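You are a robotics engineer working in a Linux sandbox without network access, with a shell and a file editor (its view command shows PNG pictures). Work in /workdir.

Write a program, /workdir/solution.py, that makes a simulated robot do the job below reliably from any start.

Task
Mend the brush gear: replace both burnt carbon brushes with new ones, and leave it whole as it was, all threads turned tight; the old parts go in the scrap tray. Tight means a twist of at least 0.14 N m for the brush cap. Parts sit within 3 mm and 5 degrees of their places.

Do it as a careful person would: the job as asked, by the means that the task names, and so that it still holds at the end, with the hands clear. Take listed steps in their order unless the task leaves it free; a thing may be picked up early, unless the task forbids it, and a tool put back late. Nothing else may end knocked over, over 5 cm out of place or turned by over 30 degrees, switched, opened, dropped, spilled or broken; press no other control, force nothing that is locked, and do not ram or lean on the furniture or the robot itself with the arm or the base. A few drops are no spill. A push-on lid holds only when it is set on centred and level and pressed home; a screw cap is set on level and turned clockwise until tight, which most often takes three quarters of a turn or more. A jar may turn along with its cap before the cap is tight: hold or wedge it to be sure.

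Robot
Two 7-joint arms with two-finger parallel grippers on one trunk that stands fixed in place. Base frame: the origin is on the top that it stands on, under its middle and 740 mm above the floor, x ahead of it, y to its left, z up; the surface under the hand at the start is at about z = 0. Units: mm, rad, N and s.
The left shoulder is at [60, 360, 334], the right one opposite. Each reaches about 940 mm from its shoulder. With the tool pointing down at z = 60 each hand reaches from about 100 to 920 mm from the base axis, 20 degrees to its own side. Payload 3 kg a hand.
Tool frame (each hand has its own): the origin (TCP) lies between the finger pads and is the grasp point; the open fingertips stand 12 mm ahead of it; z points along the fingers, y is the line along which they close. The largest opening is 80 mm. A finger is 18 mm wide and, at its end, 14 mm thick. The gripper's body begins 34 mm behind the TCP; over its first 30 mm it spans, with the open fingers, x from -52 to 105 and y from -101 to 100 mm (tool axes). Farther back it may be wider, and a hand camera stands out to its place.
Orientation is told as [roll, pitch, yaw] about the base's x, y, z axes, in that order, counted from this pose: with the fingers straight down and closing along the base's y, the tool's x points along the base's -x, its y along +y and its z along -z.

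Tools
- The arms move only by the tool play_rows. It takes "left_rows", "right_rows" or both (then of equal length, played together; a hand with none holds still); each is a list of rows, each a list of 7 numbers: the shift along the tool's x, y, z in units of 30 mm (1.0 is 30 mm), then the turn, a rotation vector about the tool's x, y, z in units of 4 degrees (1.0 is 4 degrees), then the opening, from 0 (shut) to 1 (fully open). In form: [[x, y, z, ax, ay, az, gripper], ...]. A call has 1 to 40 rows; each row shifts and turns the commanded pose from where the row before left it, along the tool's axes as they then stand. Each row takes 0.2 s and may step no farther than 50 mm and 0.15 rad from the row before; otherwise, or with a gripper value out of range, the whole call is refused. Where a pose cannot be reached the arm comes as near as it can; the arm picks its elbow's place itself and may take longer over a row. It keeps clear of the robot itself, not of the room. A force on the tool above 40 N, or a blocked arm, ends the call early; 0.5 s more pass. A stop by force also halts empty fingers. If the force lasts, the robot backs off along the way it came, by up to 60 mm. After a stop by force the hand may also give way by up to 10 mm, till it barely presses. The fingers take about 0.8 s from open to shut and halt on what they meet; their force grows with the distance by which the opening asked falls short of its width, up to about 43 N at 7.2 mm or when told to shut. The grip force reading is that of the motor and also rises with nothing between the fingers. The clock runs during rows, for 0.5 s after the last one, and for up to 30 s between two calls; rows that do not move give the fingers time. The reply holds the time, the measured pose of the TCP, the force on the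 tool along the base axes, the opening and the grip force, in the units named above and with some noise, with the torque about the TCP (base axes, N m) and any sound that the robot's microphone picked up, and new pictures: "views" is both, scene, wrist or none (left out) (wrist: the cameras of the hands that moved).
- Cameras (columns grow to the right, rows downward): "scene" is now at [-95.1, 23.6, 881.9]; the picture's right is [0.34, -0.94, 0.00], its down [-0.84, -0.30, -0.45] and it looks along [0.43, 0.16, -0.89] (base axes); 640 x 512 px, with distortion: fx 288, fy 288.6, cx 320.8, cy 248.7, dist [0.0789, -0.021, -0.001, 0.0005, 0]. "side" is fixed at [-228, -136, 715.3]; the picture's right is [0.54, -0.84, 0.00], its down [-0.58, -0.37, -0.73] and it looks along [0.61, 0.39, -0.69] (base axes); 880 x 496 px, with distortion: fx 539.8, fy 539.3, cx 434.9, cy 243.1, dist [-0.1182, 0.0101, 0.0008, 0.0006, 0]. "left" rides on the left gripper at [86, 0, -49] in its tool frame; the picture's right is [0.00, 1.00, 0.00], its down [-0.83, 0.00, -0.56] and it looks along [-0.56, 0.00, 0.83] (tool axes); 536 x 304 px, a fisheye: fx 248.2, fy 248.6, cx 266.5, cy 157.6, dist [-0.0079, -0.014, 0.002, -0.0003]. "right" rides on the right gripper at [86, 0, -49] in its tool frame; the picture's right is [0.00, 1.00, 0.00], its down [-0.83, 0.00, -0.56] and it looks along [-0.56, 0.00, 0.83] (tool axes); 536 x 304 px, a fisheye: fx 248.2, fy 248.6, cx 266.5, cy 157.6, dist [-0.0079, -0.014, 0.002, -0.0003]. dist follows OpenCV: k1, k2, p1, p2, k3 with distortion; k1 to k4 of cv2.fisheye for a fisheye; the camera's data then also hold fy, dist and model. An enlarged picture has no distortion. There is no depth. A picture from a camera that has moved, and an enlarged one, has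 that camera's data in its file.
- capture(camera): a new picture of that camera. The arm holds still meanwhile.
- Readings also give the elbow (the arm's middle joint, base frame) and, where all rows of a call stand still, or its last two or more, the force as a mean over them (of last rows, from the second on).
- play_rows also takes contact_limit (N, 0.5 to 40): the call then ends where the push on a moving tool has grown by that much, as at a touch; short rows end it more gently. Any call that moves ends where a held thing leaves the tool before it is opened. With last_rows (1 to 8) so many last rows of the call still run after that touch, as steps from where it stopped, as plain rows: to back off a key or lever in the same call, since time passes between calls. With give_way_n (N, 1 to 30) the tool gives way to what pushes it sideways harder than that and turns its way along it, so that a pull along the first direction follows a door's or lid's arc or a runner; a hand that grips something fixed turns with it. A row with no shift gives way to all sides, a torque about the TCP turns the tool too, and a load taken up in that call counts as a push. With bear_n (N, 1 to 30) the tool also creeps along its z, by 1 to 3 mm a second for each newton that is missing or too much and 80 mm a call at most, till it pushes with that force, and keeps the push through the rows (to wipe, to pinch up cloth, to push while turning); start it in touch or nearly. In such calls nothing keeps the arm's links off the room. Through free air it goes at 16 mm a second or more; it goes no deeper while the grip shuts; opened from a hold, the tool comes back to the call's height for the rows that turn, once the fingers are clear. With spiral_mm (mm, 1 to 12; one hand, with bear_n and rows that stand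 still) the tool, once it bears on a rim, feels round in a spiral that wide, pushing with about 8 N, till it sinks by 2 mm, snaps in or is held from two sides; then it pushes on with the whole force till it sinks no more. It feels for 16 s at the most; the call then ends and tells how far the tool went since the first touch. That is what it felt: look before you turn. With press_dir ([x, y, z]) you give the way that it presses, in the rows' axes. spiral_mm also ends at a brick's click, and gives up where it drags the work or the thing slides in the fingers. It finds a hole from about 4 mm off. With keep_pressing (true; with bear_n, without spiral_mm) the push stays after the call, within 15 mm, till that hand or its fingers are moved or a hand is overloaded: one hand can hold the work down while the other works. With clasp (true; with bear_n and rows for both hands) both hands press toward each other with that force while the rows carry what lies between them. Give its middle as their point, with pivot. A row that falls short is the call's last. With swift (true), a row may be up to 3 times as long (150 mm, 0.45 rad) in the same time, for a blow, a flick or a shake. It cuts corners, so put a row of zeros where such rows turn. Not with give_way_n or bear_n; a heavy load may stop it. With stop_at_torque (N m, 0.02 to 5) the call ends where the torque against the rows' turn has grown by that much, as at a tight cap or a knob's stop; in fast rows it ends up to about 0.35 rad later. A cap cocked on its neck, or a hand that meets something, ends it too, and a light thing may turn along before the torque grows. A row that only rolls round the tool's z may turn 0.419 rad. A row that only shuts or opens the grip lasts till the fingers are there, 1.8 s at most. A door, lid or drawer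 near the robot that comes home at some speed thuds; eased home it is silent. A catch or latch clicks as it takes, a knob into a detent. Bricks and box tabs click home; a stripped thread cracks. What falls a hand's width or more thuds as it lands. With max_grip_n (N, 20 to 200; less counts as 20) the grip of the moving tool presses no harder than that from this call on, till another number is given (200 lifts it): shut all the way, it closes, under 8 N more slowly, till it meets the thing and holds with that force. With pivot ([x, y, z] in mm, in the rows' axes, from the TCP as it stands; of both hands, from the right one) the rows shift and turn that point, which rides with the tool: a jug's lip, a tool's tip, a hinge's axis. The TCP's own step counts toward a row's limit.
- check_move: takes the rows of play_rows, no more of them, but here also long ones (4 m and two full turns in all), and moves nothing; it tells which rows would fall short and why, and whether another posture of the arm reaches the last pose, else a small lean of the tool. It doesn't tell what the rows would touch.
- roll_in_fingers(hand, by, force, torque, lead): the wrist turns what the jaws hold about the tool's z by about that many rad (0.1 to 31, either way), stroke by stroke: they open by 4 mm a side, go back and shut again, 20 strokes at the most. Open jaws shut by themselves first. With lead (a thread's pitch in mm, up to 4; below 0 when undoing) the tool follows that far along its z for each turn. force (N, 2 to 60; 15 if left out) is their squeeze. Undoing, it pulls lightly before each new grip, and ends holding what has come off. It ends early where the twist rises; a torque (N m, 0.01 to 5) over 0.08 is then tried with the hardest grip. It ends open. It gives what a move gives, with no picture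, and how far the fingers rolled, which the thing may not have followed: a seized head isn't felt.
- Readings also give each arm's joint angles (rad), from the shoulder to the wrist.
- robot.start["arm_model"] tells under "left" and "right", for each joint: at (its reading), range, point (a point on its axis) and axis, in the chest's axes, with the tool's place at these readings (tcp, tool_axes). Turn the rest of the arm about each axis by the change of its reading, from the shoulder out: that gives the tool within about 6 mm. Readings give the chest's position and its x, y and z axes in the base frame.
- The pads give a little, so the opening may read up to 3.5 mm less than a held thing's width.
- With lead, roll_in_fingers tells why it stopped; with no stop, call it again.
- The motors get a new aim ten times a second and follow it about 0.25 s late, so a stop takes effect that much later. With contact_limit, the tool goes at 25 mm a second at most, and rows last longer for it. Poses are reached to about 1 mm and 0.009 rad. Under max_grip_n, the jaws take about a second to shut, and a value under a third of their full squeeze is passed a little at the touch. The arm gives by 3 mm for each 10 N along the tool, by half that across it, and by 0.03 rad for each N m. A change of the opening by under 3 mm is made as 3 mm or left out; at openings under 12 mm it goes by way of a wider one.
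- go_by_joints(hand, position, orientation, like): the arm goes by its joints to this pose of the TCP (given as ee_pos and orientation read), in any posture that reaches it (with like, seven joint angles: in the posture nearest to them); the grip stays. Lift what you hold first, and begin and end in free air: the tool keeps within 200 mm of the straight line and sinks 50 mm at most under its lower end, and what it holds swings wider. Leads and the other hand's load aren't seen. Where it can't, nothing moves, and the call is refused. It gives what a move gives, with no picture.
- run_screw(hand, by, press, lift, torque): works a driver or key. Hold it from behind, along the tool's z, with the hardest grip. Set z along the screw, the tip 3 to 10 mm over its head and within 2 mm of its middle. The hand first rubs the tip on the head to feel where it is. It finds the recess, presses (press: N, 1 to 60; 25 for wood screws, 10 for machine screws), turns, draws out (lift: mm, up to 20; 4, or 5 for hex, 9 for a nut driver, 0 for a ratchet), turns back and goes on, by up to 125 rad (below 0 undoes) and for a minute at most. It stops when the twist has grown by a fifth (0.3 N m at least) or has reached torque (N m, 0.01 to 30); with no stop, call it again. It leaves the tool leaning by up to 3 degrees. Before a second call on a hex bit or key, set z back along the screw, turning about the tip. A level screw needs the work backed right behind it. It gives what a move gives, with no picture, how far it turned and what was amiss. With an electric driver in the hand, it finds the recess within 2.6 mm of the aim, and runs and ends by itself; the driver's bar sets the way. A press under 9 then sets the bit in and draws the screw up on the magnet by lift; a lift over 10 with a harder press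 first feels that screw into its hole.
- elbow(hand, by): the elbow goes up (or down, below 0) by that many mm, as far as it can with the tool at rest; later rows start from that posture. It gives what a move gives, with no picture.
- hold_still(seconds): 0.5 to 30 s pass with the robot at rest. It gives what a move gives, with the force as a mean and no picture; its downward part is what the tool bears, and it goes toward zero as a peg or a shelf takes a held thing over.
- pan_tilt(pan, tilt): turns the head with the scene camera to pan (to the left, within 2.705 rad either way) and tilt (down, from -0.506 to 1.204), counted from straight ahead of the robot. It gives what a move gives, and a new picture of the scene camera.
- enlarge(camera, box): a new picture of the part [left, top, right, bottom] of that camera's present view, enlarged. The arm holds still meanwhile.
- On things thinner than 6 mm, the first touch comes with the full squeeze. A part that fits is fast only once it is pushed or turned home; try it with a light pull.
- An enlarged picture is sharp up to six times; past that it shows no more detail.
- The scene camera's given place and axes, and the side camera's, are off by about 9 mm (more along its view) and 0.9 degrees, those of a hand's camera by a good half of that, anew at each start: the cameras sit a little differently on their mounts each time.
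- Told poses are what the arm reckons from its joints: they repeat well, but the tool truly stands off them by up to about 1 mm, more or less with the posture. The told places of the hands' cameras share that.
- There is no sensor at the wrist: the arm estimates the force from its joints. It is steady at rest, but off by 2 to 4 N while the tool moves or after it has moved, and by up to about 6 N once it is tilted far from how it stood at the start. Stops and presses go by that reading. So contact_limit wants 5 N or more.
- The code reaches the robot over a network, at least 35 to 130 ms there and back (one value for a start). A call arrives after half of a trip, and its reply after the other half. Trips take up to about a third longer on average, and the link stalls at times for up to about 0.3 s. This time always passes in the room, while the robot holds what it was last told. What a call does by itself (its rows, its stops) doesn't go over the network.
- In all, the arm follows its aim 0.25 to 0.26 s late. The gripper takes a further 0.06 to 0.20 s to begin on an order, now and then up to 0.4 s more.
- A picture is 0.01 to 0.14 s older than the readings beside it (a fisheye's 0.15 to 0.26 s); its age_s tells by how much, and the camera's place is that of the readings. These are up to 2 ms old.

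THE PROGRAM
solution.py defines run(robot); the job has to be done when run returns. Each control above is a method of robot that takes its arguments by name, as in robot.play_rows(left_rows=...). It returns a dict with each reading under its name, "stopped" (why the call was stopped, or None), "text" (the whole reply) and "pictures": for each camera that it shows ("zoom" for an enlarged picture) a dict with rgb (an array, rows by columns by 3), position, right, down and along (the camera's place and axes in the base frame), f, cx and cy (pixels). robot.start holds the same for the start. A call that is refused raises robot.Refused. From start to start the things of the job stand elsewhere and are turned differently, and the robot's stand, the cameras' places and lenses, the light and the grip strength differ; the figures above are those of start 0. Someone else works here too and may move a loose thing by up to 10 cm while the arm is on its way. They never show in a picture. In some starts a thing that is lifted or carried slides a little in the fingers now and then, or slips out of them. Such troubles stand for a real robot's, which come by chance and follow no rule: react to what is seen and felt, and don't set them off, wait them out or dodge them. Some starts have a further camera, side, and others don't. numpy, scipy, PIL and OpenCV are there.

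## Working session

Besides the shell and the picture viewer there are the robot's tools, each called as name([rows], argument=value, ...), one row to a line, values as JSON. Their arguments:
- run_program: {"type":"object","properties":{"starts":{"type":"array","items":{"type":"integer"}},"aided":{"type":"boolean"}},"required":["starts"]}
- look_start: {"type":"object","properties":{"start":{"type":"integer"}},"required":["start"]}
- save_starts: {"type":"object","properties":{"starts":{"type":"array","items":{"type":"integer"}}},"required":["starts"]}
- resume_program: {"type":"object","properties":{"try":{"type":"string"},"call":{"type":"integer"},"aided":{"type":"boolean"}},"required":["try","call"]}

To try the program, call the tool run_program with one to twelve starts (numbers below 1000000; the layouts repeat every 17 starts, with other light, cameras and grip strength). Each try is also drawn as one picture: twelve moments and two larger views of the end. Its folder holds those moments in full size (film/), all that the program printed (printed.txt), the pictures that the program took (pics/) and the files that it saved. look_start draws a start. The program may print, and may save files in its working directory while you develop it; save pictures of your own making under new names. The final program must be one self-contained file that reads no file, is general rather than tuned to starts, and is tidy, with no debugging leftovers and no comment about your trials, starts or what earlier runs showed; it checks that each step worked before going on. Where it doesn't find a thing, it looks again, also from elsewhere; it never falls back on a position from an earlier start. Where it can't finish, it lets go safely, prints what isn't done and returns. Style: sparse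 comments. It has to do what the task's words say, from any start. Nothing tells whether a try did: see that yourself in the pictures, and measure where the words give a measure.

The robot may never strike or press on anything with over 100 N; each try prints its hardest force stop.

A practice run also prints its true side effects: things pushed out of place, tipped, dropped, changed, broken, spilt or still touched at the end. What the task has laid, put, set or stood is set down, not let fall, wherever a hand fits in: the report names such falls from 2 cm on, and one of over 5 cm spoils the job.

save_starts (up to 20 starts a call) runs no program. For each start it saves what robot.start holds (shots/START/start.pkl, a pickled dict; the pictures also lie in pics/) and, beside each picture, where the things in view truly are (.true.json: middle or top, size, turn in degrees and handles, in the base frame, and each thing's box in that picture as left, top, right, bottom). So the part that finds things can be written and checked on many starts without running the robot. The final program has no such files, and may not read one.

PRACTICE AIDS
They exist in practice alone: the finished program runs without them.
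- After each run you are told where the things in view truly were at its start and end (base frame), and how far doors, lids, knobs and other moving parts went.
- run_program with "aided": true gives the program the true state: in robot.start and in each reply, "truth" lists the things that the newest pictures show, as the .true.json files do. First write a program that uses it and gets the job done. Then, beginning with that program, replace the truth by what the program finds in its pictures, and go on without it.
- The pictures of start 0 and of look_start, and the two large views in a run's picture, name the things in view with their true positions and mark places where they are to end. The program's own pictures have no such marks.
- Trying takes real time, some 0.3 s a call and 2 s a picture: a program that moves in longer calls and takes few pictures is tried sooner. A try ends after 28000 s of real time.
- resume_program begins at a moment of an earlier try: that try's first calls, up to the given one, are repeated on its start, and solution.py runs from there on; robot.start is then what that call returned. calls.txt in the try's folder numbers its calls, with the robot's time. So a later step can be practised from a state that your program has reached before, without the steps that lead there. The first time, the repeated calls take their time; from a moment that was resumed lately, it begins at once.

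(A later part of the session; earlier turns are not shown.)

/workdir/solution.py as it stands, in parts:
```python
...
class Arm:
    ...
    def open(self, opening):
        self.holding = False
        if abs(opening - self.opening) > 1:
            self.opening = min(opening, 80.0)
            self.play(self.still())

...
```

View /workdir/tmp/m.png

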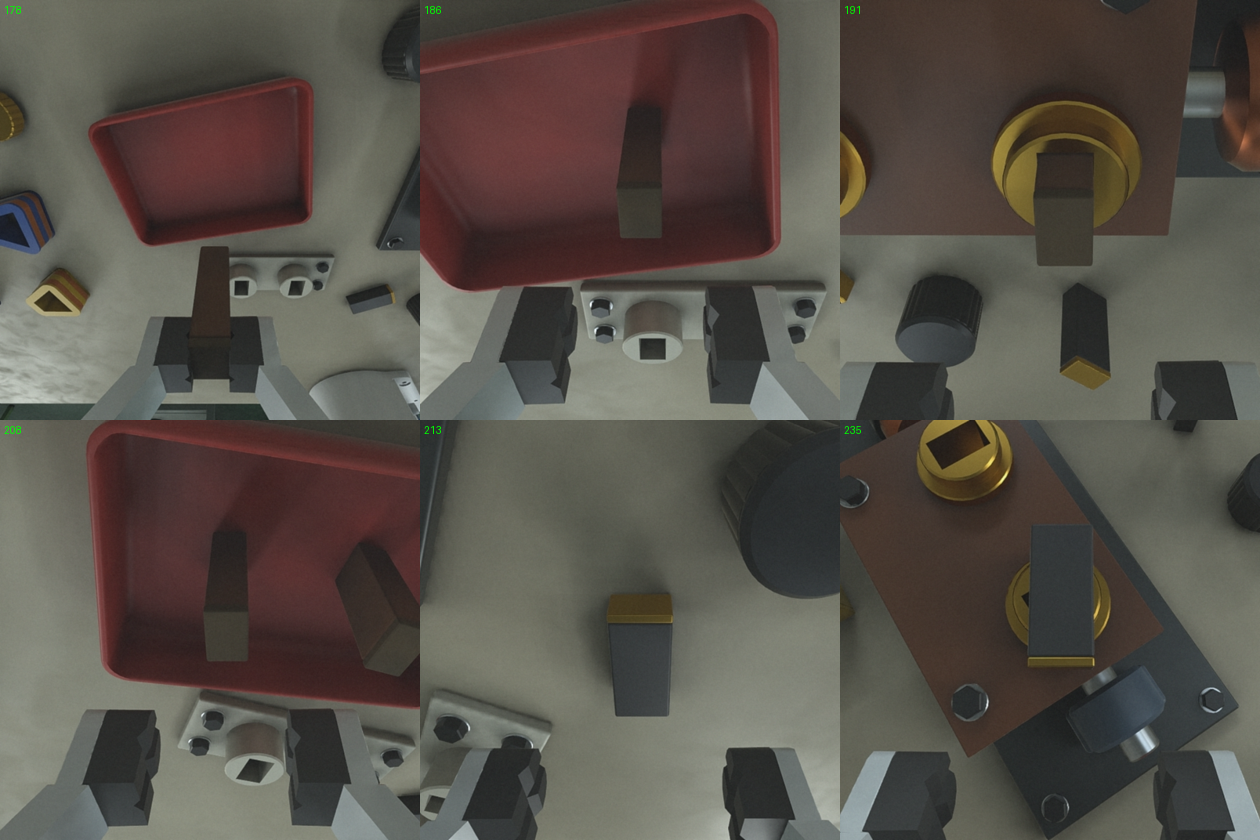

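run_program(starts=[211,212,213,214,215,301,302,303,304,305,306,307], aided=false)

```text
start 211: the program ran to its end; ended at 529 s after 353 calls; force stops 0; side effects: none; picture: runs/092_start211/film.png
truly, at the start (base frame, mm): new carbon brush middle [529.0, 237.0, 23.0], turned 172.0 degrees; new carbon brush middle [159.0, 182.0, 23.0], turned -9.0 degrees; brush guard middle [290.0, 64.0, 104.0], turned -135.0 degrees; scrap top [458.0, 144.0, 4.0], turned 134.0 degrees; leaflet middle [590.0, -2.0, 133.0], turned -136.0 degrees; yellow coil middle [523.0, 460.0, 12.0], turned -116.0 degrees; blue coil middle [590.0, 392.0, 12.0], turned -139.0 degrees; scrap tray middle [458.0, 144.0, 15.0], turned 134.0 degrees
truly, at the end (base frame, mm): new carbon brush middle [315.0, 88.0, 81.0], turned -135.0 degrees; new carbon brush middle [265.0, 39.0, 81.0], turned 45.0 degrees; brush guard middle [290.0, 64.0, 104.0], turned -135.0 degrees; burnt carbon brush middle [475.0, 125.0, 27.0], turned -95.0 degrees; burnt carbon brush middle [441.0, 162.0, 27.0], turned -135.0 degrees; scrap top [458.0, 144.0, 4.0], turned 134.0 degrees; scrap tray middle [458.0, 144.0, 15.0], turned 134.0 degrees; leaflet middle [590.0, -2.0, 133.0], turned -136.0 degrees

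start 212: the program ran to its end; ended at 552 s after 373 calls; force stops 0; side effects: none; picture: runs/092_start212/film.png
truly, at the start (base frame, mm): new carbon brush middle [394.0, 89.0, 31.0], turned 41.0 degrees; new carbon brush middle [156.0, 149.0, 23.0], turned 9.0 degrees; brush guard middle [290.0, 64.0, 104.0], turned -135.0 degrees; scrap top [503.0, 215.0, 4.0], turned -91.0 degrees; leaflet middle [559.0, -50.0, 133.0], turned -136.0 degrees; blue coil middle [590.0, 392.0, 12.0], turned -139.0 degrees; yellow coil middle [523.0, 460.0, 12.0], turned -116.0 degrees; red coil middle [654.0, 463.0, 12.0], turned -155.0 degrees; hand nut middle [633.0, 315.0, 8.0], turned -135.0 degrees; blue coil middle [590.0, 534.0, 12.0], turned -150.0 degrees; connection board middle [721.0, 368.0, 9.0], turned -135.0 degrees; scrap tray middle [503.0, 215.0, 15.0], turned -91.0 degrees
truly, at the end (base frame, mm): new carbon brush middle [315.0, 88.0, 81.0], turned -135.0 degrees; new carbon brush middle [265.0, 39.0, 81.0], turned 45.0 degrees; brush guard middle [290.0, 64.0, 104.0], turned -135.0 degrees; burnt carbon brush middle [505.0, 189.0, 27.0], turned -135.0 degrees; burnt carbon brush middle [505.0, 241.0, 27.0], turned -135.0 degrees; scrap top [503.0, 215.0, 4.0], turned -91.0 degrees; leaflet middle [559.0, -50.0, 133.0], turned -136.0 degrees; scrap tray middle [503.0, 215.0, 15.0], turned -91.0 degrees

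start 213: the program ran to its end; ended at 540 s after 349 calls; force stops 0; side effects: none; picture: runs/092_start213/film.png
truly, at the start (base frame, mm): new carbon brush middle [215.0, 138.0, 23.0], turned -101.0 degrees; new carbon brush middle [330.0, 239.0, 23.0], turned -20.0 degrees; brush guard middle [325.0, 99.0, 104.0], turned -135.0 degrees; scrap top [518.0, 227.0, 4.0], turned 132.0 degrees; leaflet middle [655.0, 48.0, 133.0], turned -129.0 degrees; scrap tray middle [518.0, 227.0, 15.0], turned 132.0 degrees; yellow coil middle [559.0, 495.0, 12.0], turned -116.0 degrees; blue coil middle [626.0, 428.0, 12.0], turned -139.0 degrees; blue coil middle [626.0, 569.0, 12.0], turned -150.0 degrees
truly, at the end (base frame, mm): new carbon brush middle [301.0, 74.0, 81.0], turned -135.0 degrees; new carbon brush middle [350.0, 124.0, 81.0], turned 45.0 degrees; brush guard middle [325.0, 99.0, 104.0], turned -135.0 degrees; burnt carbon brush middle [538.0, 208.0, 27.0], turned -135.0 degrees; burnt carbon brush middle [503.0, 248.0, 27.0], turned -135.0 degrees; scrap top [519.0, 228.0, 4.0], turned 132.0 degrees; scrap tray middle [519.0, 228.0, 15.0], turned 132.0 degrees; leaflet middle [655.0, 48.0, 133.0], turned -129.0 degrees

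start 214: the program ran to its end; ended at 555 s after 362 calls; force stops 1, the hardest at 40 N; side effects: none; picture: runs/092_start214/film.png
truly, at the start (base frame, mm): new carbon brush middle [215.0, 248.0, 23.0], turned 82.0 degrees; new carbon brush middle [275.0, 221.0, 23.0], turned -135.0 degrees; brush guard middle [290.0, 64.0, 104.0], turned -135.0 degrees; scrap top [459.0, 222.0, 4.0], turned -135.0 degrees; leaflet middle [531.0, 22.0, 133.0], turned -136.0 degrees; yellow coil middle [523.0, 460.0, 12.0], turned -116.0 degrees; blue coil middle [590.0, 534.0, 12.0], turned -150.0 degrees; blue coil middle [590.0, 392.0, 12.0], turned -139.0 degrees; red coil middle [654.0, 463.0, 12.0], turned -155.0 degrees; hand nut middle [633.0, 315.0, 8.0], turned -135.0 degrees; scrap tray middle [459.0, 222.0, 15.0], turned -135.0 degrees; connection board middle [721.0, 368.0, 9.0], turned -135.0 degrees
truly, at the end (base frame, mm): new carbon brush middle [265.0, 38.0, 81.0], turned 45.0 degrees; new carbon brush middle [315.0, 89.0, 81.0], turned -135.0 degrees; brush guard middle [290.0, 64.0, 104.0], turned -135.0 degrees; burnt carbon brush middle [441.0, 203.0, 27.0], turned -135.0 degrees; burnt carbon brush middle [479.0, 238.0, 27.0], turned -135.0 degrees; scrap top [459.0, 222.0, 4.0], turned -135.0 degrees; leaflet middle [531.0, 22.0, 133.0], turned -136.0 degrees; scrap tray middle [459.0, 222.0, 15.0], turned -135.0 degrees

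start 215: the program ran to its end; ended at 527 s after 341 calls; force stops 0; side effects: none; picture: runs/092_start215/film.png
truly, at the start (base frame, mm): new carbon brush middle [232.0, 167.0, 23.0], turned 140.0 degrees; new carbon brush middle [460.0, 364.0, 23.0], turned -171.0 degrees; brush guard middle [290.0, 64.0, 104.0], turned -135.0 degrees; scrap top [492.0, 188.0, 4.0], turned -117.0 degrees; leaflet middle [561.0, -50.0, 133.0], turned -142.0 degrees; yellow coil middle [523.0, 460.0, 12.0], turned -116.0 degrees; blue coil middle [590.0, 534.0, 12.0], turned -150.0 degrees; blue coil middle [590.0, 392.0, 12.0], turned -139.0 degrees; scrap tray middle [492.0, 188.0, 15.0], turned -117.0 degrees; red coil middle [654.0, 463.0, 12.0], turned -155.0 degrees; hand nut middle [633.0, 315.0, 8.0], turned -135.0 degrees
truly, at the end (base frame, mm): new carbon brush middle [265.0, 39.0, 81.0], turned -135.0 degrees; new carbon brush middle [314.0, 88.0, 81.0], turned -135.0 degrees; brush guard middle [290.0, 64.0, 104.0], turned -135.0 degrees; burnt carbon brush middle [482.0, 164.0, 27.0], turned -135.0 degrees; burnt carbon brush middle [506.0, 211.0, 27.0], turned -135.0 degrees; scrap top [492.0, 188.0, 4.0], turned -117.0 degrees; leaflet middle [561.0, -50.0, 133.0], turned -142.0 degrees; scrap tray middle [492.0, 188.0, 15.0], turned -117.0 degrees

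start 301: the program ran to its end; ended at 722 s after 499 calls; force stops 0; side effects: none; picture: runs/092_start301/film.png
truly, at the start (base frame, mm): new carbon brush middle [296.0, 248.0, 23.0], turned 165.0 degrees; new carbon brush middle [406.0, 158.0, 6.0], turned 85.0 degrees; brush guard middle [290.0, 64.0, 104.0], turned -135.0 degrees; scrap top [484.0, 214.0, 4.0], turned -146.0 degrees; leaflet middle [561.0, -9.0, 133.0], turned -127.0 degrees; yellow coil middle [523.0, 460.0, 12.0], turned -116.0 degrees; scrap tray middle [484.0, 214.0, 15.0], turned -146.0 degrees; blue coil middle [590.0, 392.0, 12.0], turned -139.0 degrees; hand nut middle [633.0, 315.0, 8.0], turned -135.0 degrees; blue coil middle [590.0, 534.0, 12.0], turned -150.0 degrees; red coil middle [654.0, 463.0, 12.0], turned -155.0 degrees
truly, at the end (base frame, mm): new carbon brush middle [265.0, 39.0, 81.0], turned -135.0 degrees; new carbon brush middle [314.0, 88.0, 81.0], turned 45.0 degrees; brush guard middle [290.0, 64.0, 104.0], turned -135.0 degrees; burnt carbon brush middle [462.0, 200.0, 27.0], turned -135.0 degrees; burnt carbon brush middle [506.0, 228.0, 27.0], turned -135.0 degrees; scrap top [484.0, 215.0, 4.0], turned -146.0 degrees; leaflet middle [561.0, -9.0, 133.0], turned -127.0 degrees; scrap tray middle [484.0, 215.0, 15.0], turned -146.0 degrees

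start 302: the program ran to its end; ended at 549 s after 358 calls; force stops 1, the hardest at 40 N; side effects: none; picture: runs/092_start302/film.png
truly, at the start (base frame, mm): new carbon brush middle [327.0, 311.0, 23.0], turned 62.0 degrees; new carbon brush middle [430.0, 430.0, 23.0], turned 156.0 degrees; brush guard middle [290.0, 64.0, 104.0], turned -135.0 degrees; scrap top [462.0, 209.0, 4.0], turned -146.0 degrees; leaflet middle [558.0, -40.0, 133.0], turned -144.0 degrees; yellow coil middle [523.0, 460.0, 12.0], turned -116.0 degrees; blue coil middle [590.0, 534.0, 12.0], turned -150.0 degrees; scrap tray middle [462.0, 209.0, 15.0], turned -146.0 degrees; blue coil middle [590.0, 392.0, 12.0], turned -139.0 degrees; red coil middle [654.0, 463.0, 12.0], turned -155.0 degrees
truly, at the end (base frame, mm): new carbon brush middle [315.0, 89.0, 81.0], turned 45.0 degrees; new carbon brush middle [265.0, 39.0, 81.0], turned -135.0 degrees; brush guard middle [290.0, 64.0, 104.0], turned -135.0 degrees; burnt carbon brush middle [440.0, 196.0, 27.0], turned -135.0 degrees; burnt carbon brush middle [484.0, 224.0, 27.0], turned -135.0 degrees; scrap top [462.0, 209.0, 4.0], turned -146.0 degrees; leaflet middle [558.0, -40.0, 133.0], turned -144.0 degrees; scrap tray middle [462.0, 209.0, 15.0], turned -146.0 degrees

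start 303: the program ran to its end; ended at 626 s after 412 calls; force stops 1, the hardest at 40 N; side effects: none; picture: runs/092_start303/film.png
truly, at the start (base frame, mm): new carbon brush middle [399.0, 200.0, 6.0], turned -172.0 degrees; new carbon brush middle [164.0, 131.0, 23.0], turned 95.0 degrees; brush guard middle [290.0, 64.0, 104.0], turned -135.0 degrees; scrap top [495.0, 240.0, 4.0], turned -128.0 degrees; leaflet middle [612.0, 7.0, 133.0], turned -143.0 degrees; yellow coil middle [523.0, 460.0, 12.0], turned -116.0 degrees; scrap tray middle [495.0, 240.0, 15.0], turned -128.0 degrees; blue coil middle [590.0, 392.0, 12.0], turned -139.0 degrees; hand nut middle [633.0, 315.0, 8.0], turned -135.0 degrees; blue coil middle [590.0, 534.0, 12.0], turned -150.0 degrees
truly, at the end (base frame, mm): new carbon brush middle [315.0, 88.0, 81.0], turned -135.0 degrees; new carbon brush middle [265.0, 39.0, 81.0], turned -135.0 degrees; brush guard middle [290.0, 64.0, 104.0], turned -135.0 degrees; burnt carbon brush middle [480.0, 218.0, 27.0], turned -135.0 degrees; burnt carbon brush middle [512.0, 259.0, 27.0], turned -135.0 degrees; scrap top [495.0, 240.0, 4.0], turned -128.0 degrees; leaflet middle [612.0, 7.0, 133.0], turned -143.0 degrees; scrap tray middle [495.0, 240.0, 15.0], turned -128.0 degrees

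start 304: the program ran to its end; ended at 559 s after 370 calls; force stops 0; side effects: none; picture: runs/092_start304/film.png
truly, at the start (base frame, mm): new carbon brush middle [382.0, -24.0, 23.0], turned -84.0 degrees; new carbon brush middle [241.0, 256.0, 23.0], turned 0.0 degrees; brush guard middle [290.0, 64.0, 104.0], turned -135.0 degrees; scrap top [490.0, 194.0, 4.0], turned -147.0 degrees; leaflet middle [556.0, -63.0, 133.0], turned -142.0 degrees; yellow coil middle [523.0, 460.0, 12.0], turned -116.0 degrees; blue coil middle [590.0, 392.0, 12.0], turned -139.0 degrees; scrap tray middle [490.0, 194.0, 15.0], turned -147.0 degrees; hand nut middle [633.0, 315.0, 8.0], turned -135.0 degrees
truly, at the end (base frame, mm): new carbon brush middle [314.0, 88.0, 81.0], turned -135.0 degrees; new carbon brush middle [265.0, 39.0, 81.0], turned 45.0 degrees; brush guard middle [290.0, 64.0, 104.0], turned -135.0 degrees; burnt carbon brush middle [470.0, 181.0, 27.0], turned -135.0 degrees; burnt carbon brush middle [513.0, 210.0, 27.0], turned -135.0 degrees; scrap top [490.0, 194.0, 4.0], turned -147.0 degrees; leaflet middle [556.0, -63.0, 133.0], turned -142.0 degrees; scrap tray middle [490.0, 194.0, 15.0], turned -147.0 degrees

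start 305: the program ran to its end; ended at 577 s after 370 calls; force stops 0; side effects: none; picture: runs/092_start305/film.png
truly, at the start (base frame, mm): new carbon brush middle [154.0, 131.0, 23.0], turned -133.0 degrees; new carbon brush middle [326.0, -24.0, 23.0], turned 0.0 degrees; brush guard middle [290.0, 64.0, 104.0], turned -135.0 degrees; scrap top [487.0, 162.0, 4.0], turned -129.0 degrees; leaflet middle [539.0, -44.0, 133.0], turned -135.0 degrees; yellow coil middle [523.0, 460.0, 12.0], turned -116.0 degrees; blue coil middle [590.0, 392.0, 12.0], turned -139.0 degrees; scrap tray middle [487.0, 162.0, 15.0], turned -129.0 degrees; hand nut middle [633.0, 315.0, 8.0], turned -135.0 degrees; blue coil middle [590.0, 534.0, 12.0], turned -150.0 degrees; red coil middle [654.0, 463.0, 12.0], turned -155.0 degrees
truly, at the end (base frame, mm): new carbon brush middle [265.0, 39.0, 81.0], turned -135.0 degrees; new carbon brush middle [315.0, 89.0, 81.0], turned 45.0 degrees; brush guard middle [290.0, 64.0, 104.0], turned -135.0 degrees; burnt carbon brush middle [472.0, 141.0, 27.0], turned -135.0 degrees; burnt carbon brush middle [505.0, 181.0, 27.0], turned -135.0 degrees; scrap top [487.0, 163.0, 4.0], turned -129.0 degrees; leaflet middle [539.0, -44.0, 133.0], turned -135.0 degrees; scrap tray middle [487.0, 163.0, 15.0], turned -129.0 degrees

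start 306: the program ran to its end; ended at 528 s after 349 calls; force stops 0; side effects: none; picture: runs/092_start306/film.png
truly, at the start (base frame, mm): new carbon brush middle [179.0, 134.0, 23.0], turned -106.0 degrees; new carbon brush middle [239.0, 246.0, 23.0], turned 113.0 degrees; brush guard middle [290.0, 64.0, 104.0], turned -135.0 degrees; scrap top [456.0, 192.0, 4.0], turned 151.0 degrees; leaflet middle [568.0, -24.0, 133.0], turned -127.0 degrees; yellow coil middle [523.0, 460.0, 12.0], turned -116.0 degrees; blue coil middle [590.0, 392.0, 12.0], turned -139.0 degrees; blue coil middle [590.0, 534.0, 12.0], turned -150.0 degrees; red coil middle [654.0, 463.0, 12.0], turned -155.0 degrees; hand nut middle [633.0, 315.0, 8.0], turned -135.0 degrees; scrap tray middle [456.0, 192.0, 15.0], turned 151.0 degrees
truly, at the end (base frame, mm): new carbon brush middle [315.0, 89.0, 81.0], turned -135.0 degrees; new carbon brush middle [265.0, 39.0, 81.0], turned 46.0 degrees; brush guard middle [290.0, 64.0, 104.0], turned -135.0 degrees; burnt carbon brush middle [481.0, 177.0, 27.0], turned -135.0 degrees; burnt carbon brush middle [433.0, 205.0, 27.0], turned -135.0 degrees; scrap top [456.0, 192.0, 4.0], turned 151.0 degrees; scrap tray middle [456.0, 192.0, 15.0], turned 151.0 degrees; leaflet middle [568.0, -24.0, 133.0], turned -127.0 degrees

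start 307: the program ran to its end; ended at 559 s after 370 calls; force stops 0; side effects: none; picture: runs/092_start307/film.png
truly, at the start (base frame, mm): new carbon brush middle [231.0, 426.0, 23.0], turned 59.0 degrees; new carbon brush middle [340.0, 293.0, 23.0], turned 44.0 degrees; brush guard middle [325.0, 99.0, 104.0], turned -135.0 degrees; scrap top [487.0, 224.0, 4.0], turned -30.0 degrees; leaflet middle [639.0, 59.0, 133.0], turned -130.0 degrees; yellow coil middle [559.0, 495.0, 12.0], turned -116.0 degrees; blue coil middle [626.0, 569.0, 12.0], turned -150.0 degrees; blue coil middle [626.0, 428.0, 12.0], turned -139.0 degrees; red coil middle [689.0, 499.0, 12.0], turned -155.0 degrees; scrap tray middle [487.0, 224.0, 15.0], turned -30.0 degrees
truly, at the end (base frame, mm): new carbon brush middle [300.0, 74.0, 81.0], turned 45.0 degrees; new carbon brush middle [350.0, 124.0, 81.0], turned 45.0 degrees; brush guard middle [325.0, 99.0, 104.0], turned -135.0 degrees; burnt carbon brush middle [509.0, 212.0, 27.0], turned -135.0 degrees; burnt carbon brush middle [463.0, 237.0, 27.0], turned -135.0 degrees; scrap top [487.0, 224.0, 4.0], turned -30.0 degrees; scrap tray middle [487.0, 224.0, 15.0], turned -30.0 degrees; leaflet middle [639.0, 59.0, 133.0], turned -130.0 degrees
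```

```bash
cd /workdir; for d in runs/092_*; do echo "== $d: $(cat $d/printed.txt | tr '\n' '|' | cut -c1-400)"; done; cmp solution.py runs/092_start301/solution.py && echo same; for s in 301 303 212; do grep -c enlarge runs/092_start$s/calls.txt; done
```

```text
== runs/092_start211: 
== runs/092_start212: 
== runs/092_start213: 
== runs/092_start214: 
== runs/092_start215: 
== runs/092_start301: 
== runs/092_start302: 
== runs/092_start303: 
== runs/092_start304: 
== runs/092_start305: 
== runs/092_start306: 
== runs/092_start307: 
same
37
36
34
```

View /workdir/runs/092_start301/film.png

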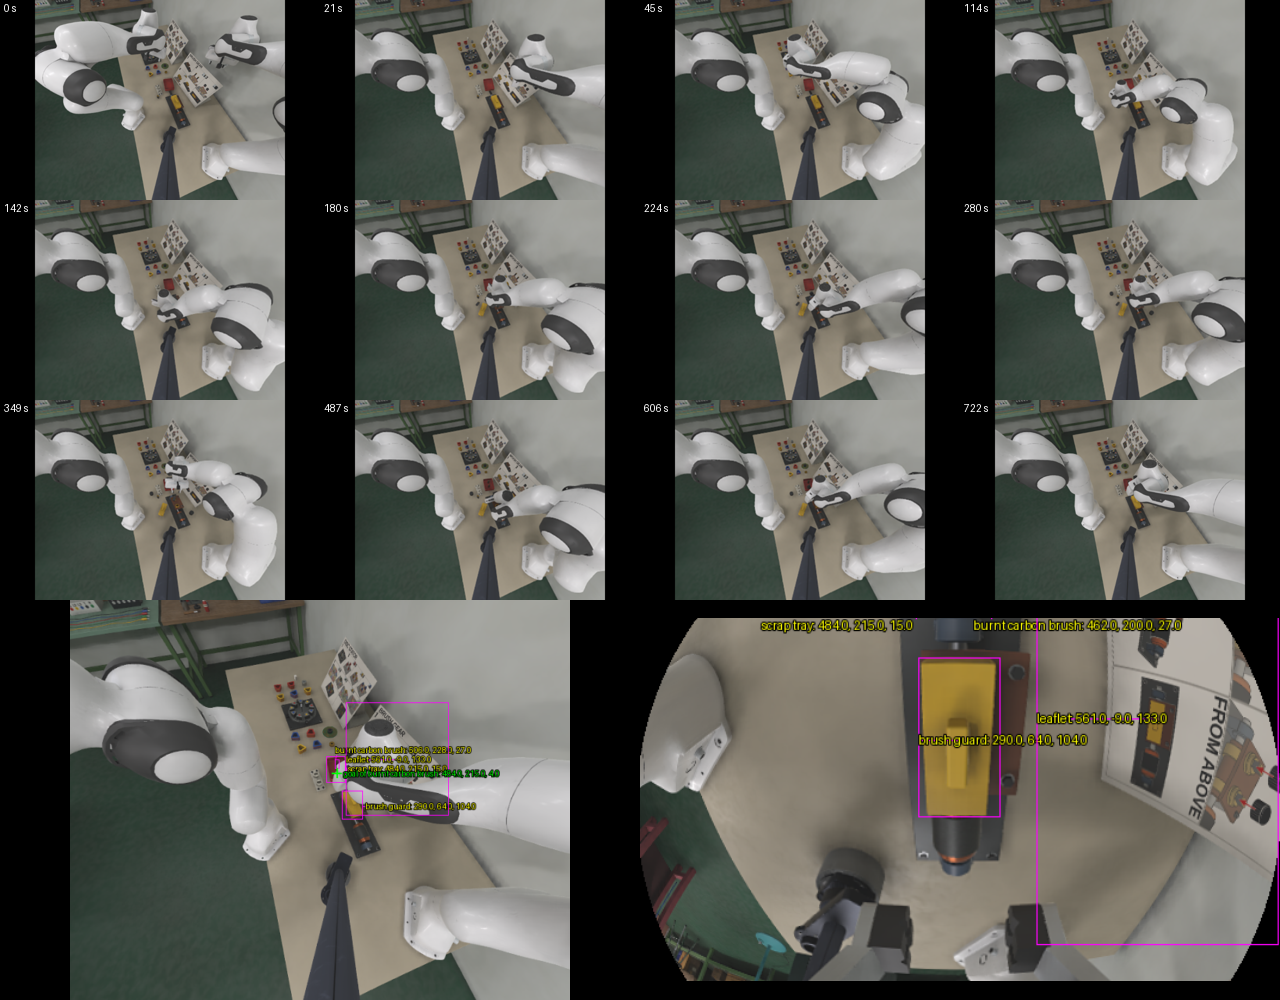

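View /workdir/runs/092_start303/film.png

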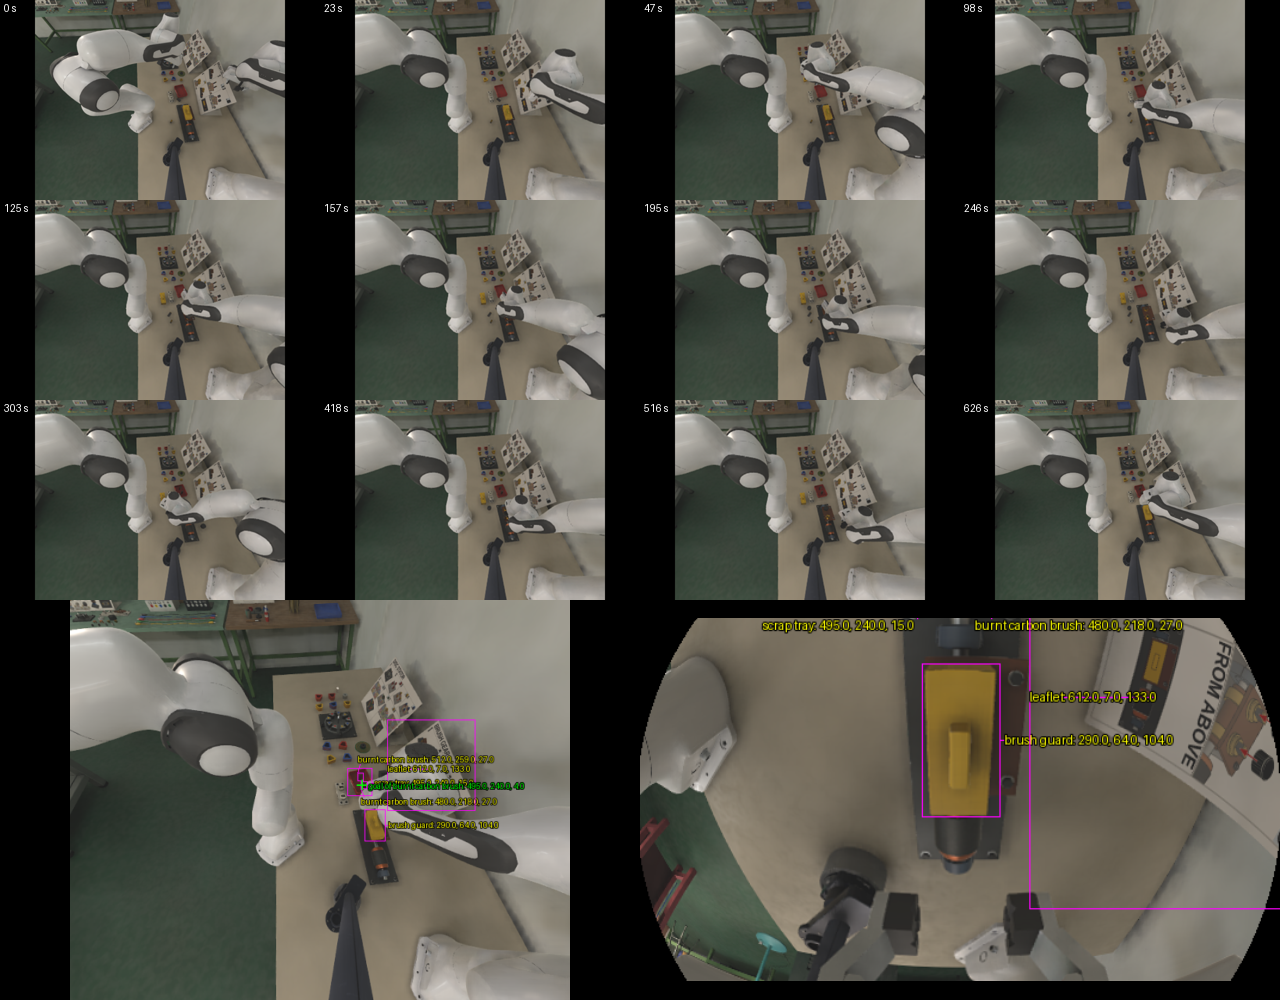

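```bash
cd /workdir && grep -n enlarge runs/092_start301/calls.txt | awk '{print $1,$2}' | tr '\n' ' '; python - <<'E'
import glob
from PIL import Image, ImageDraw
run='runs/092_start301'
calls=[int(l.split()[0]) for l in open(run+'/calls.txt') if 'enlarge' in l]; P=sorted(glob.glob(run+'/pics/*_zoom.png'))
S=220;n=8
W=Image.new('RGB',(S*n,S*((len(P)+n-1)//n)))
for i,(c,p) in enumerate(zip(calls,P)):
    im=Image.open(p).resize((S,S)); ImageDraw.Draw(im).text((4,4),str(c),fill=(0,255,0)); W.paste(im,(i%n*S,i//n*S))
W.save('tmp/all301.png')
E
grep -n "^def \|^class \|^    def " solution.py | head -150
```

```text
10:10 13.8 15:15 19.6 20:20 24.1 24:24 27.6 28:28 31.4 33:33 35.8 38:38 40.2 42:42 42.9 47:47 47.7 52:52 82.1 61:61 98.1 81:81 125.7 97:97 148.0 134:134 210.9 174:174 276.9 182:182 286.9 190:190 295.1 194:194 299.8 202:202 310.3 210:210 319.0 214:214 326.9 232:232 350.1 329:329 458.9 347:347 480.5 353:353 489.6 358:358 495.6 368:368 507.6 374:374 516.7 379:379 522.0 390:390 536.1 426:426 612.8 430:430 616.7 440:440 627.6 473:473 689.3 478:478 694.2 488:488 705.9 496:496 719.2 19:def rotvec(v):
23:def rot_z(a):
27:def vec(*xyz):
31:def wrap(a, period=2 * math.pi):
35:def ramp(x, zero, one):
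39:class Pose:
40:    def __init__(self, p, R):
43:    def __call__(self, pts):
46:    def __mul__(self, other):
49:    def local(self, pts):
52:    def inv(self):
55:    def moved(self, shift):
59:    def yaw(self):
63:def flat(x, y, z, yaw):
67:def camera_pose(pic):
72:class View:
75:    def __init__(self, pic, mount=None):
87:    def coarser(self, scale):
104:    def pose(self):
107:    def project(self, pts, pose=None):
111:    def shows(self, pts):
116:    def cover(self, pts):
122:def sample(img, px, how=cv2.INTER_LINEAR):
132:def grid(x0, x1, y0, y1, step, z):
137:class Prism:
140:    def __init__(self, corners, z0, z1, edges="top side foot", colour=None, step=3.0):
171:    def hides(self, pts, eye):
178:def spread(length, step):
183:def block(x0, x1, y0, y1, z0, z1, *more):
187:def drum(x, radius, z0, z1, *more):
192:def facing(marks, eye):
198:def outline(view, shape, pose):
212:def faces(view, shape, part, pose):
221:def edge_strength(view, px, normal):
228:def find_edges(view, px, normal, span):
240:def nudged(pose, change):
250:def fit(views, shape, pose, freedom=ON_TABLE, span=3.0, mount=None):
288:class Kind:
291:    def __init__(self, name, shape, rests, period, step, widths=(), holds=(0,)):
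298:    def resting(self, x, y, floor, yaw, rest=np.eye(3)):
318:def guard_at(z):
322:def brush_of(body, head):
339:def stamp(votes, step, half, turns):
352:def yellowness(rgb):
357:def spot_gear(view, near=None):
373:def calibrate(ring, others, mount, rough):
387:    def misses(x):
402:def table_tint(views):
409:def hues(rgb, tint):
415:def paint(view, tint):
427:def bare_table(view, tint):
439:def depth_of(view, solids, grow=0.0):
456:def likeness(view, kind, pose, shifts):
474:def rate(views, kind, pose, shifts=np.zeros((1, 3))):
479:def seeds(views, kind, rest, pts, off_plate):
481:    def votes(colour, heights):
502:def match(views, kind, at, floor, span, rests=None):
504:    def sharpness(view):
529:def search(views, kind, room, middle, radius, count, under):
561:def in_hand(view, kind, grip):
586:def upright(pose):
590:def lying(pose):
594:class Thing:
597:    def __init__(self, kind, pose, seat=None):
602:    def seated(self):
606:class Room:
609:    def __init__(self, gear, tint, shoulder):
618:    def add(self, kind, pose, seat=None):
622:    def on_plate(self, pts, grow=0.0):
625:    def floor(self, pts):
633:    def solids(self, but=None):
637:    def prepare(self, views, but=None):
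644:    def carve(self, view):
660:    def trim_leaflet(self):
676:    def index(self, pts):
680:    def heights(self, but=None):
689:    def gauge(self, opening, load=None, but=None, margin=0):
708:    def open_places(self):
714:def over(part, pose, pts, grow=0.0):
719:def disc(radius):
727:class Trouble(Exception):
731:class Lost(Trouble):
735:class Turned(Trouble):
739:class Blocked(Trouble):
743:def tool(goal):
748:def shifted(goal, shift):
752:def backed(goal, by):
756:class Arm:
757:    def __init__(self, robot, side):
770:    def read(self, reply):
779:    def heading(self, p):
782:    def mid_yaw(self, p):
785:    def goal(self, p, yaw, pitch=0.0):
789:    def goal_of(self, pose):
793:    def roll_margin(self, goal):
796:    def strain(self, goal):
810:    def here(self):
816:    def rows(self, goals, step=45.0, turn=0.14, pause=0):
838:    def play(self, rows, **options):
856:    def shortfalls(self, *goals):
867:    def go(self, *goals, step=45.0, **options):
870:    def mind_elbow(self):
876:    def go_by_joints(self, position, orientation, like):
881:    def shun_pole(self):
887:    def reach(self, *goals, within=4.0):
901:    def still(self, count=1):
904:    def open(self, opening):
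910:    def shut(self, narrowest, widest, force=200):
917:    def roll(self, angle, lead=0.0, rate=0.41, **options):
924:    def look(self, at=None, size=0.0):
947:def squared(R, way):
953:def aligned(pose, was):
958:def spanned(thing, goal):
966:def grip_point(thing, along, pitch):
973:def leeway(gap, goal):
977:def apart(one, other):
981:class Handler:
984:    def __init__(self, robot, side):
990:    def load(self):
993:    def route(self, goal, *then):
1018:    def way(self, goal, *then):
1030:    def follow(self, path, within=4.0):
1039:    def lift_clear(self):
1046:    def travel(self, goal):
1054:    def visit(self, goal):
1062:    def shots(self, frame, stations):
1066:    def look(self, at=None, size=0.0):
1072:    def glance(self, kind, pose, span, but=None, least=FAIR):
1082:    def look_closely(self, kind, pose, least):
1096:    def pick_out(self, views, kind, middle, radius, count, under=120, least=FAIR):
1106:    def on_seat(self, views, thing, least):
1112:    def find(self, thing):
1140:    def review(self, views, but, middle):
1150:    def level_grips(self, thing, dearest=math.inf, pitches=(0, 12, -12, 18, 25, -25, 35, -35)):
1165:    def any_grips(self, thing):
1176:    def side_grips(self, thing):
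1179:    def square_grips(self, thing):
1182:    def slanted_grips(self, thing):
1192:    def plan_grip(self, thing, grips, tight=False):
1212:    def take(self, thing, grips, tight=False):
1238:    def seize(self, thing, goal):
1256:    def let_go(self, width, back=40):
1261:    def goal_for(self, pose):
1264:    def hover(self, pose, height):
1281:    def set_down(self, pose):
1297:    def shed_cap(self):
1311:    def table_places(self):
1323:    def spots(self, places, rest, next_grips):
1341:    def park(self, next_grips, rest=ON_END, places=None):
1355:    def as_held(self):
```

View /workdir/tmp/all301.png

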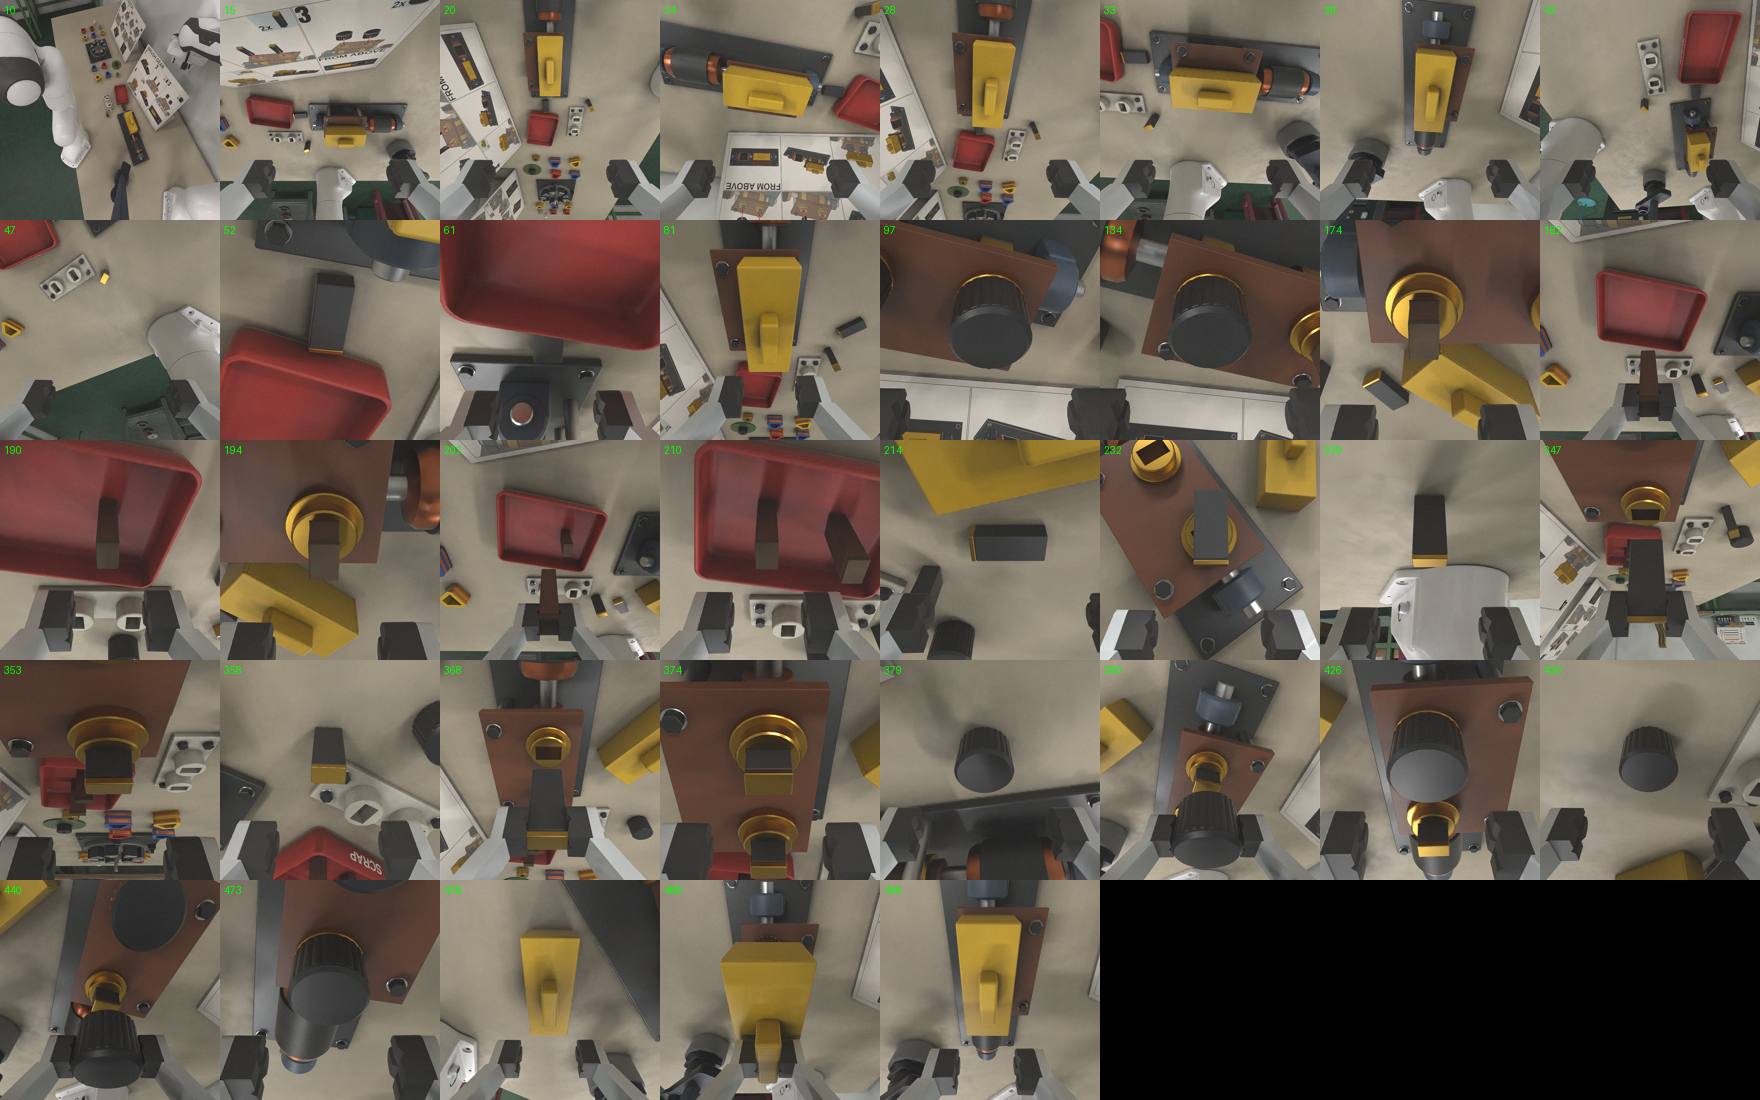

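```bash
cd /workdir && python - <<'E'
import glob
from PIL import Image, ImageDraw
runs=sorted(glob.glob('runs/091_*')+glob.glob('runs/092_*'))
S=200;n=8
W=Image.new('RGB',(S*n,S*((2*len(runs)+n-1)//n)))
i=0
for run in runs:
    P=sorted(glob.glob(run+'/pics/*_zoom.png'))
    for k in (-7,-4):
        im=Image.open(P[k]).resize((S,S)); ImageDraw.Draw(im).text((4,4),run[-3:]+' %d'%k,fill=(0,255,0)); W.paste(im,(i%n*S,i//n*S)); i+=1
W.save('tmp/caps.png')
E
sed -n '/def screw_on/,/^    def [a-z_]*(self.*):$/p' solution.py | head -80; grep -n "stop_at_torque" solution.py; grep -nE "open\(|print\(|truth|pickle|#" solution.py | head -40
```

```text
    def screw_on(self, k):
        arm, cap = self.arm, self.caps[k]
        seat = cap.seat
        start = arm.mid_yaw(seat.p) + STROKE / 2

        def set_on():
            turned = Pose(seat.p, rot_z(start - self.goal_for(seat)[3]) @ seat.R)
            if self.hover(turned, 42) is None:
                return False
            goal = self.goal_for(turned)
            if not arm.go(shifted(goal, 28 * UP), step=5, contact_limit=8):
                arm.go(shifted(goal, 4 * UP), step=2, contact_limit=5)
            if arm.at.p[2] > goal[2] + 13:
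                return False
            cap.pose = seat
            turns = self.tighten(seat, start)
            self.let_go(CAP.widths[0] - 9)
            return turns is not None and self.sits(cap, turns > 2.3)

        self.mount(cap, set_on)

    def tighten(self, seat, start):
1741:            stopped = arm.roll(STROKE, 0, 0.41 if turned < 2 and not stops else 0.2, bear_n=5, stop_at_torque=TIGHT)
307:# The gear's frame lies on the table under the middle of the guard; x points away from the rotor.
613:        # What is not seen counts as tall behind the gear, where the leaflets stand, but not round the arm's own foot.
700:            # The wrist's joint faces the elbow, give or take the elbow's drift.
804:        # A hand that leans sideways in line with the forearm lets the wrist flip over.
818:        # A hand that has been pushed askew is first set straight.
904:    def open(self, opening):
1115:        # A burnt brush shows faintly in its holder: unless the fingers have just missed it there, they will feel for it.
1121:            arm.open(80)
1123:        # The last round takes no new pictures but is less particular.
1157:            # A cap is hollow: by its ends it is taken high up, at the rim.
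1187:        # An overturned guard hides its tab, so it is first stood on one end.
1232:                # Where the hand cannot rise, it leaves the way it came.
1251:        # The jaws centre and square what they shut on, unless it jams on its corners.
1257:        self.arm.open(width + 18)
1273:        # What keeps sliding is fitted as it is held.
1301:            arm.open(56)
1303:            arm.open(0)
1402:            # A cap is too low for the hand to lean the whole way; it settles by itself.
1408:            # On top of an open holder, a brush lies clear of all that would be in the way of a slanted hand.
1448:            arm.open(max(arm.opening, arm.width + 18))
1569:        # A brush behind the gear is fitted first, while the hand has most room there.
1618:            arm.open(46)
1745:            arm.open(46)
1783:            print(f"Stopped: {why}. Not done: {', '.join(name for name, _ in steps[done:])}.")
```

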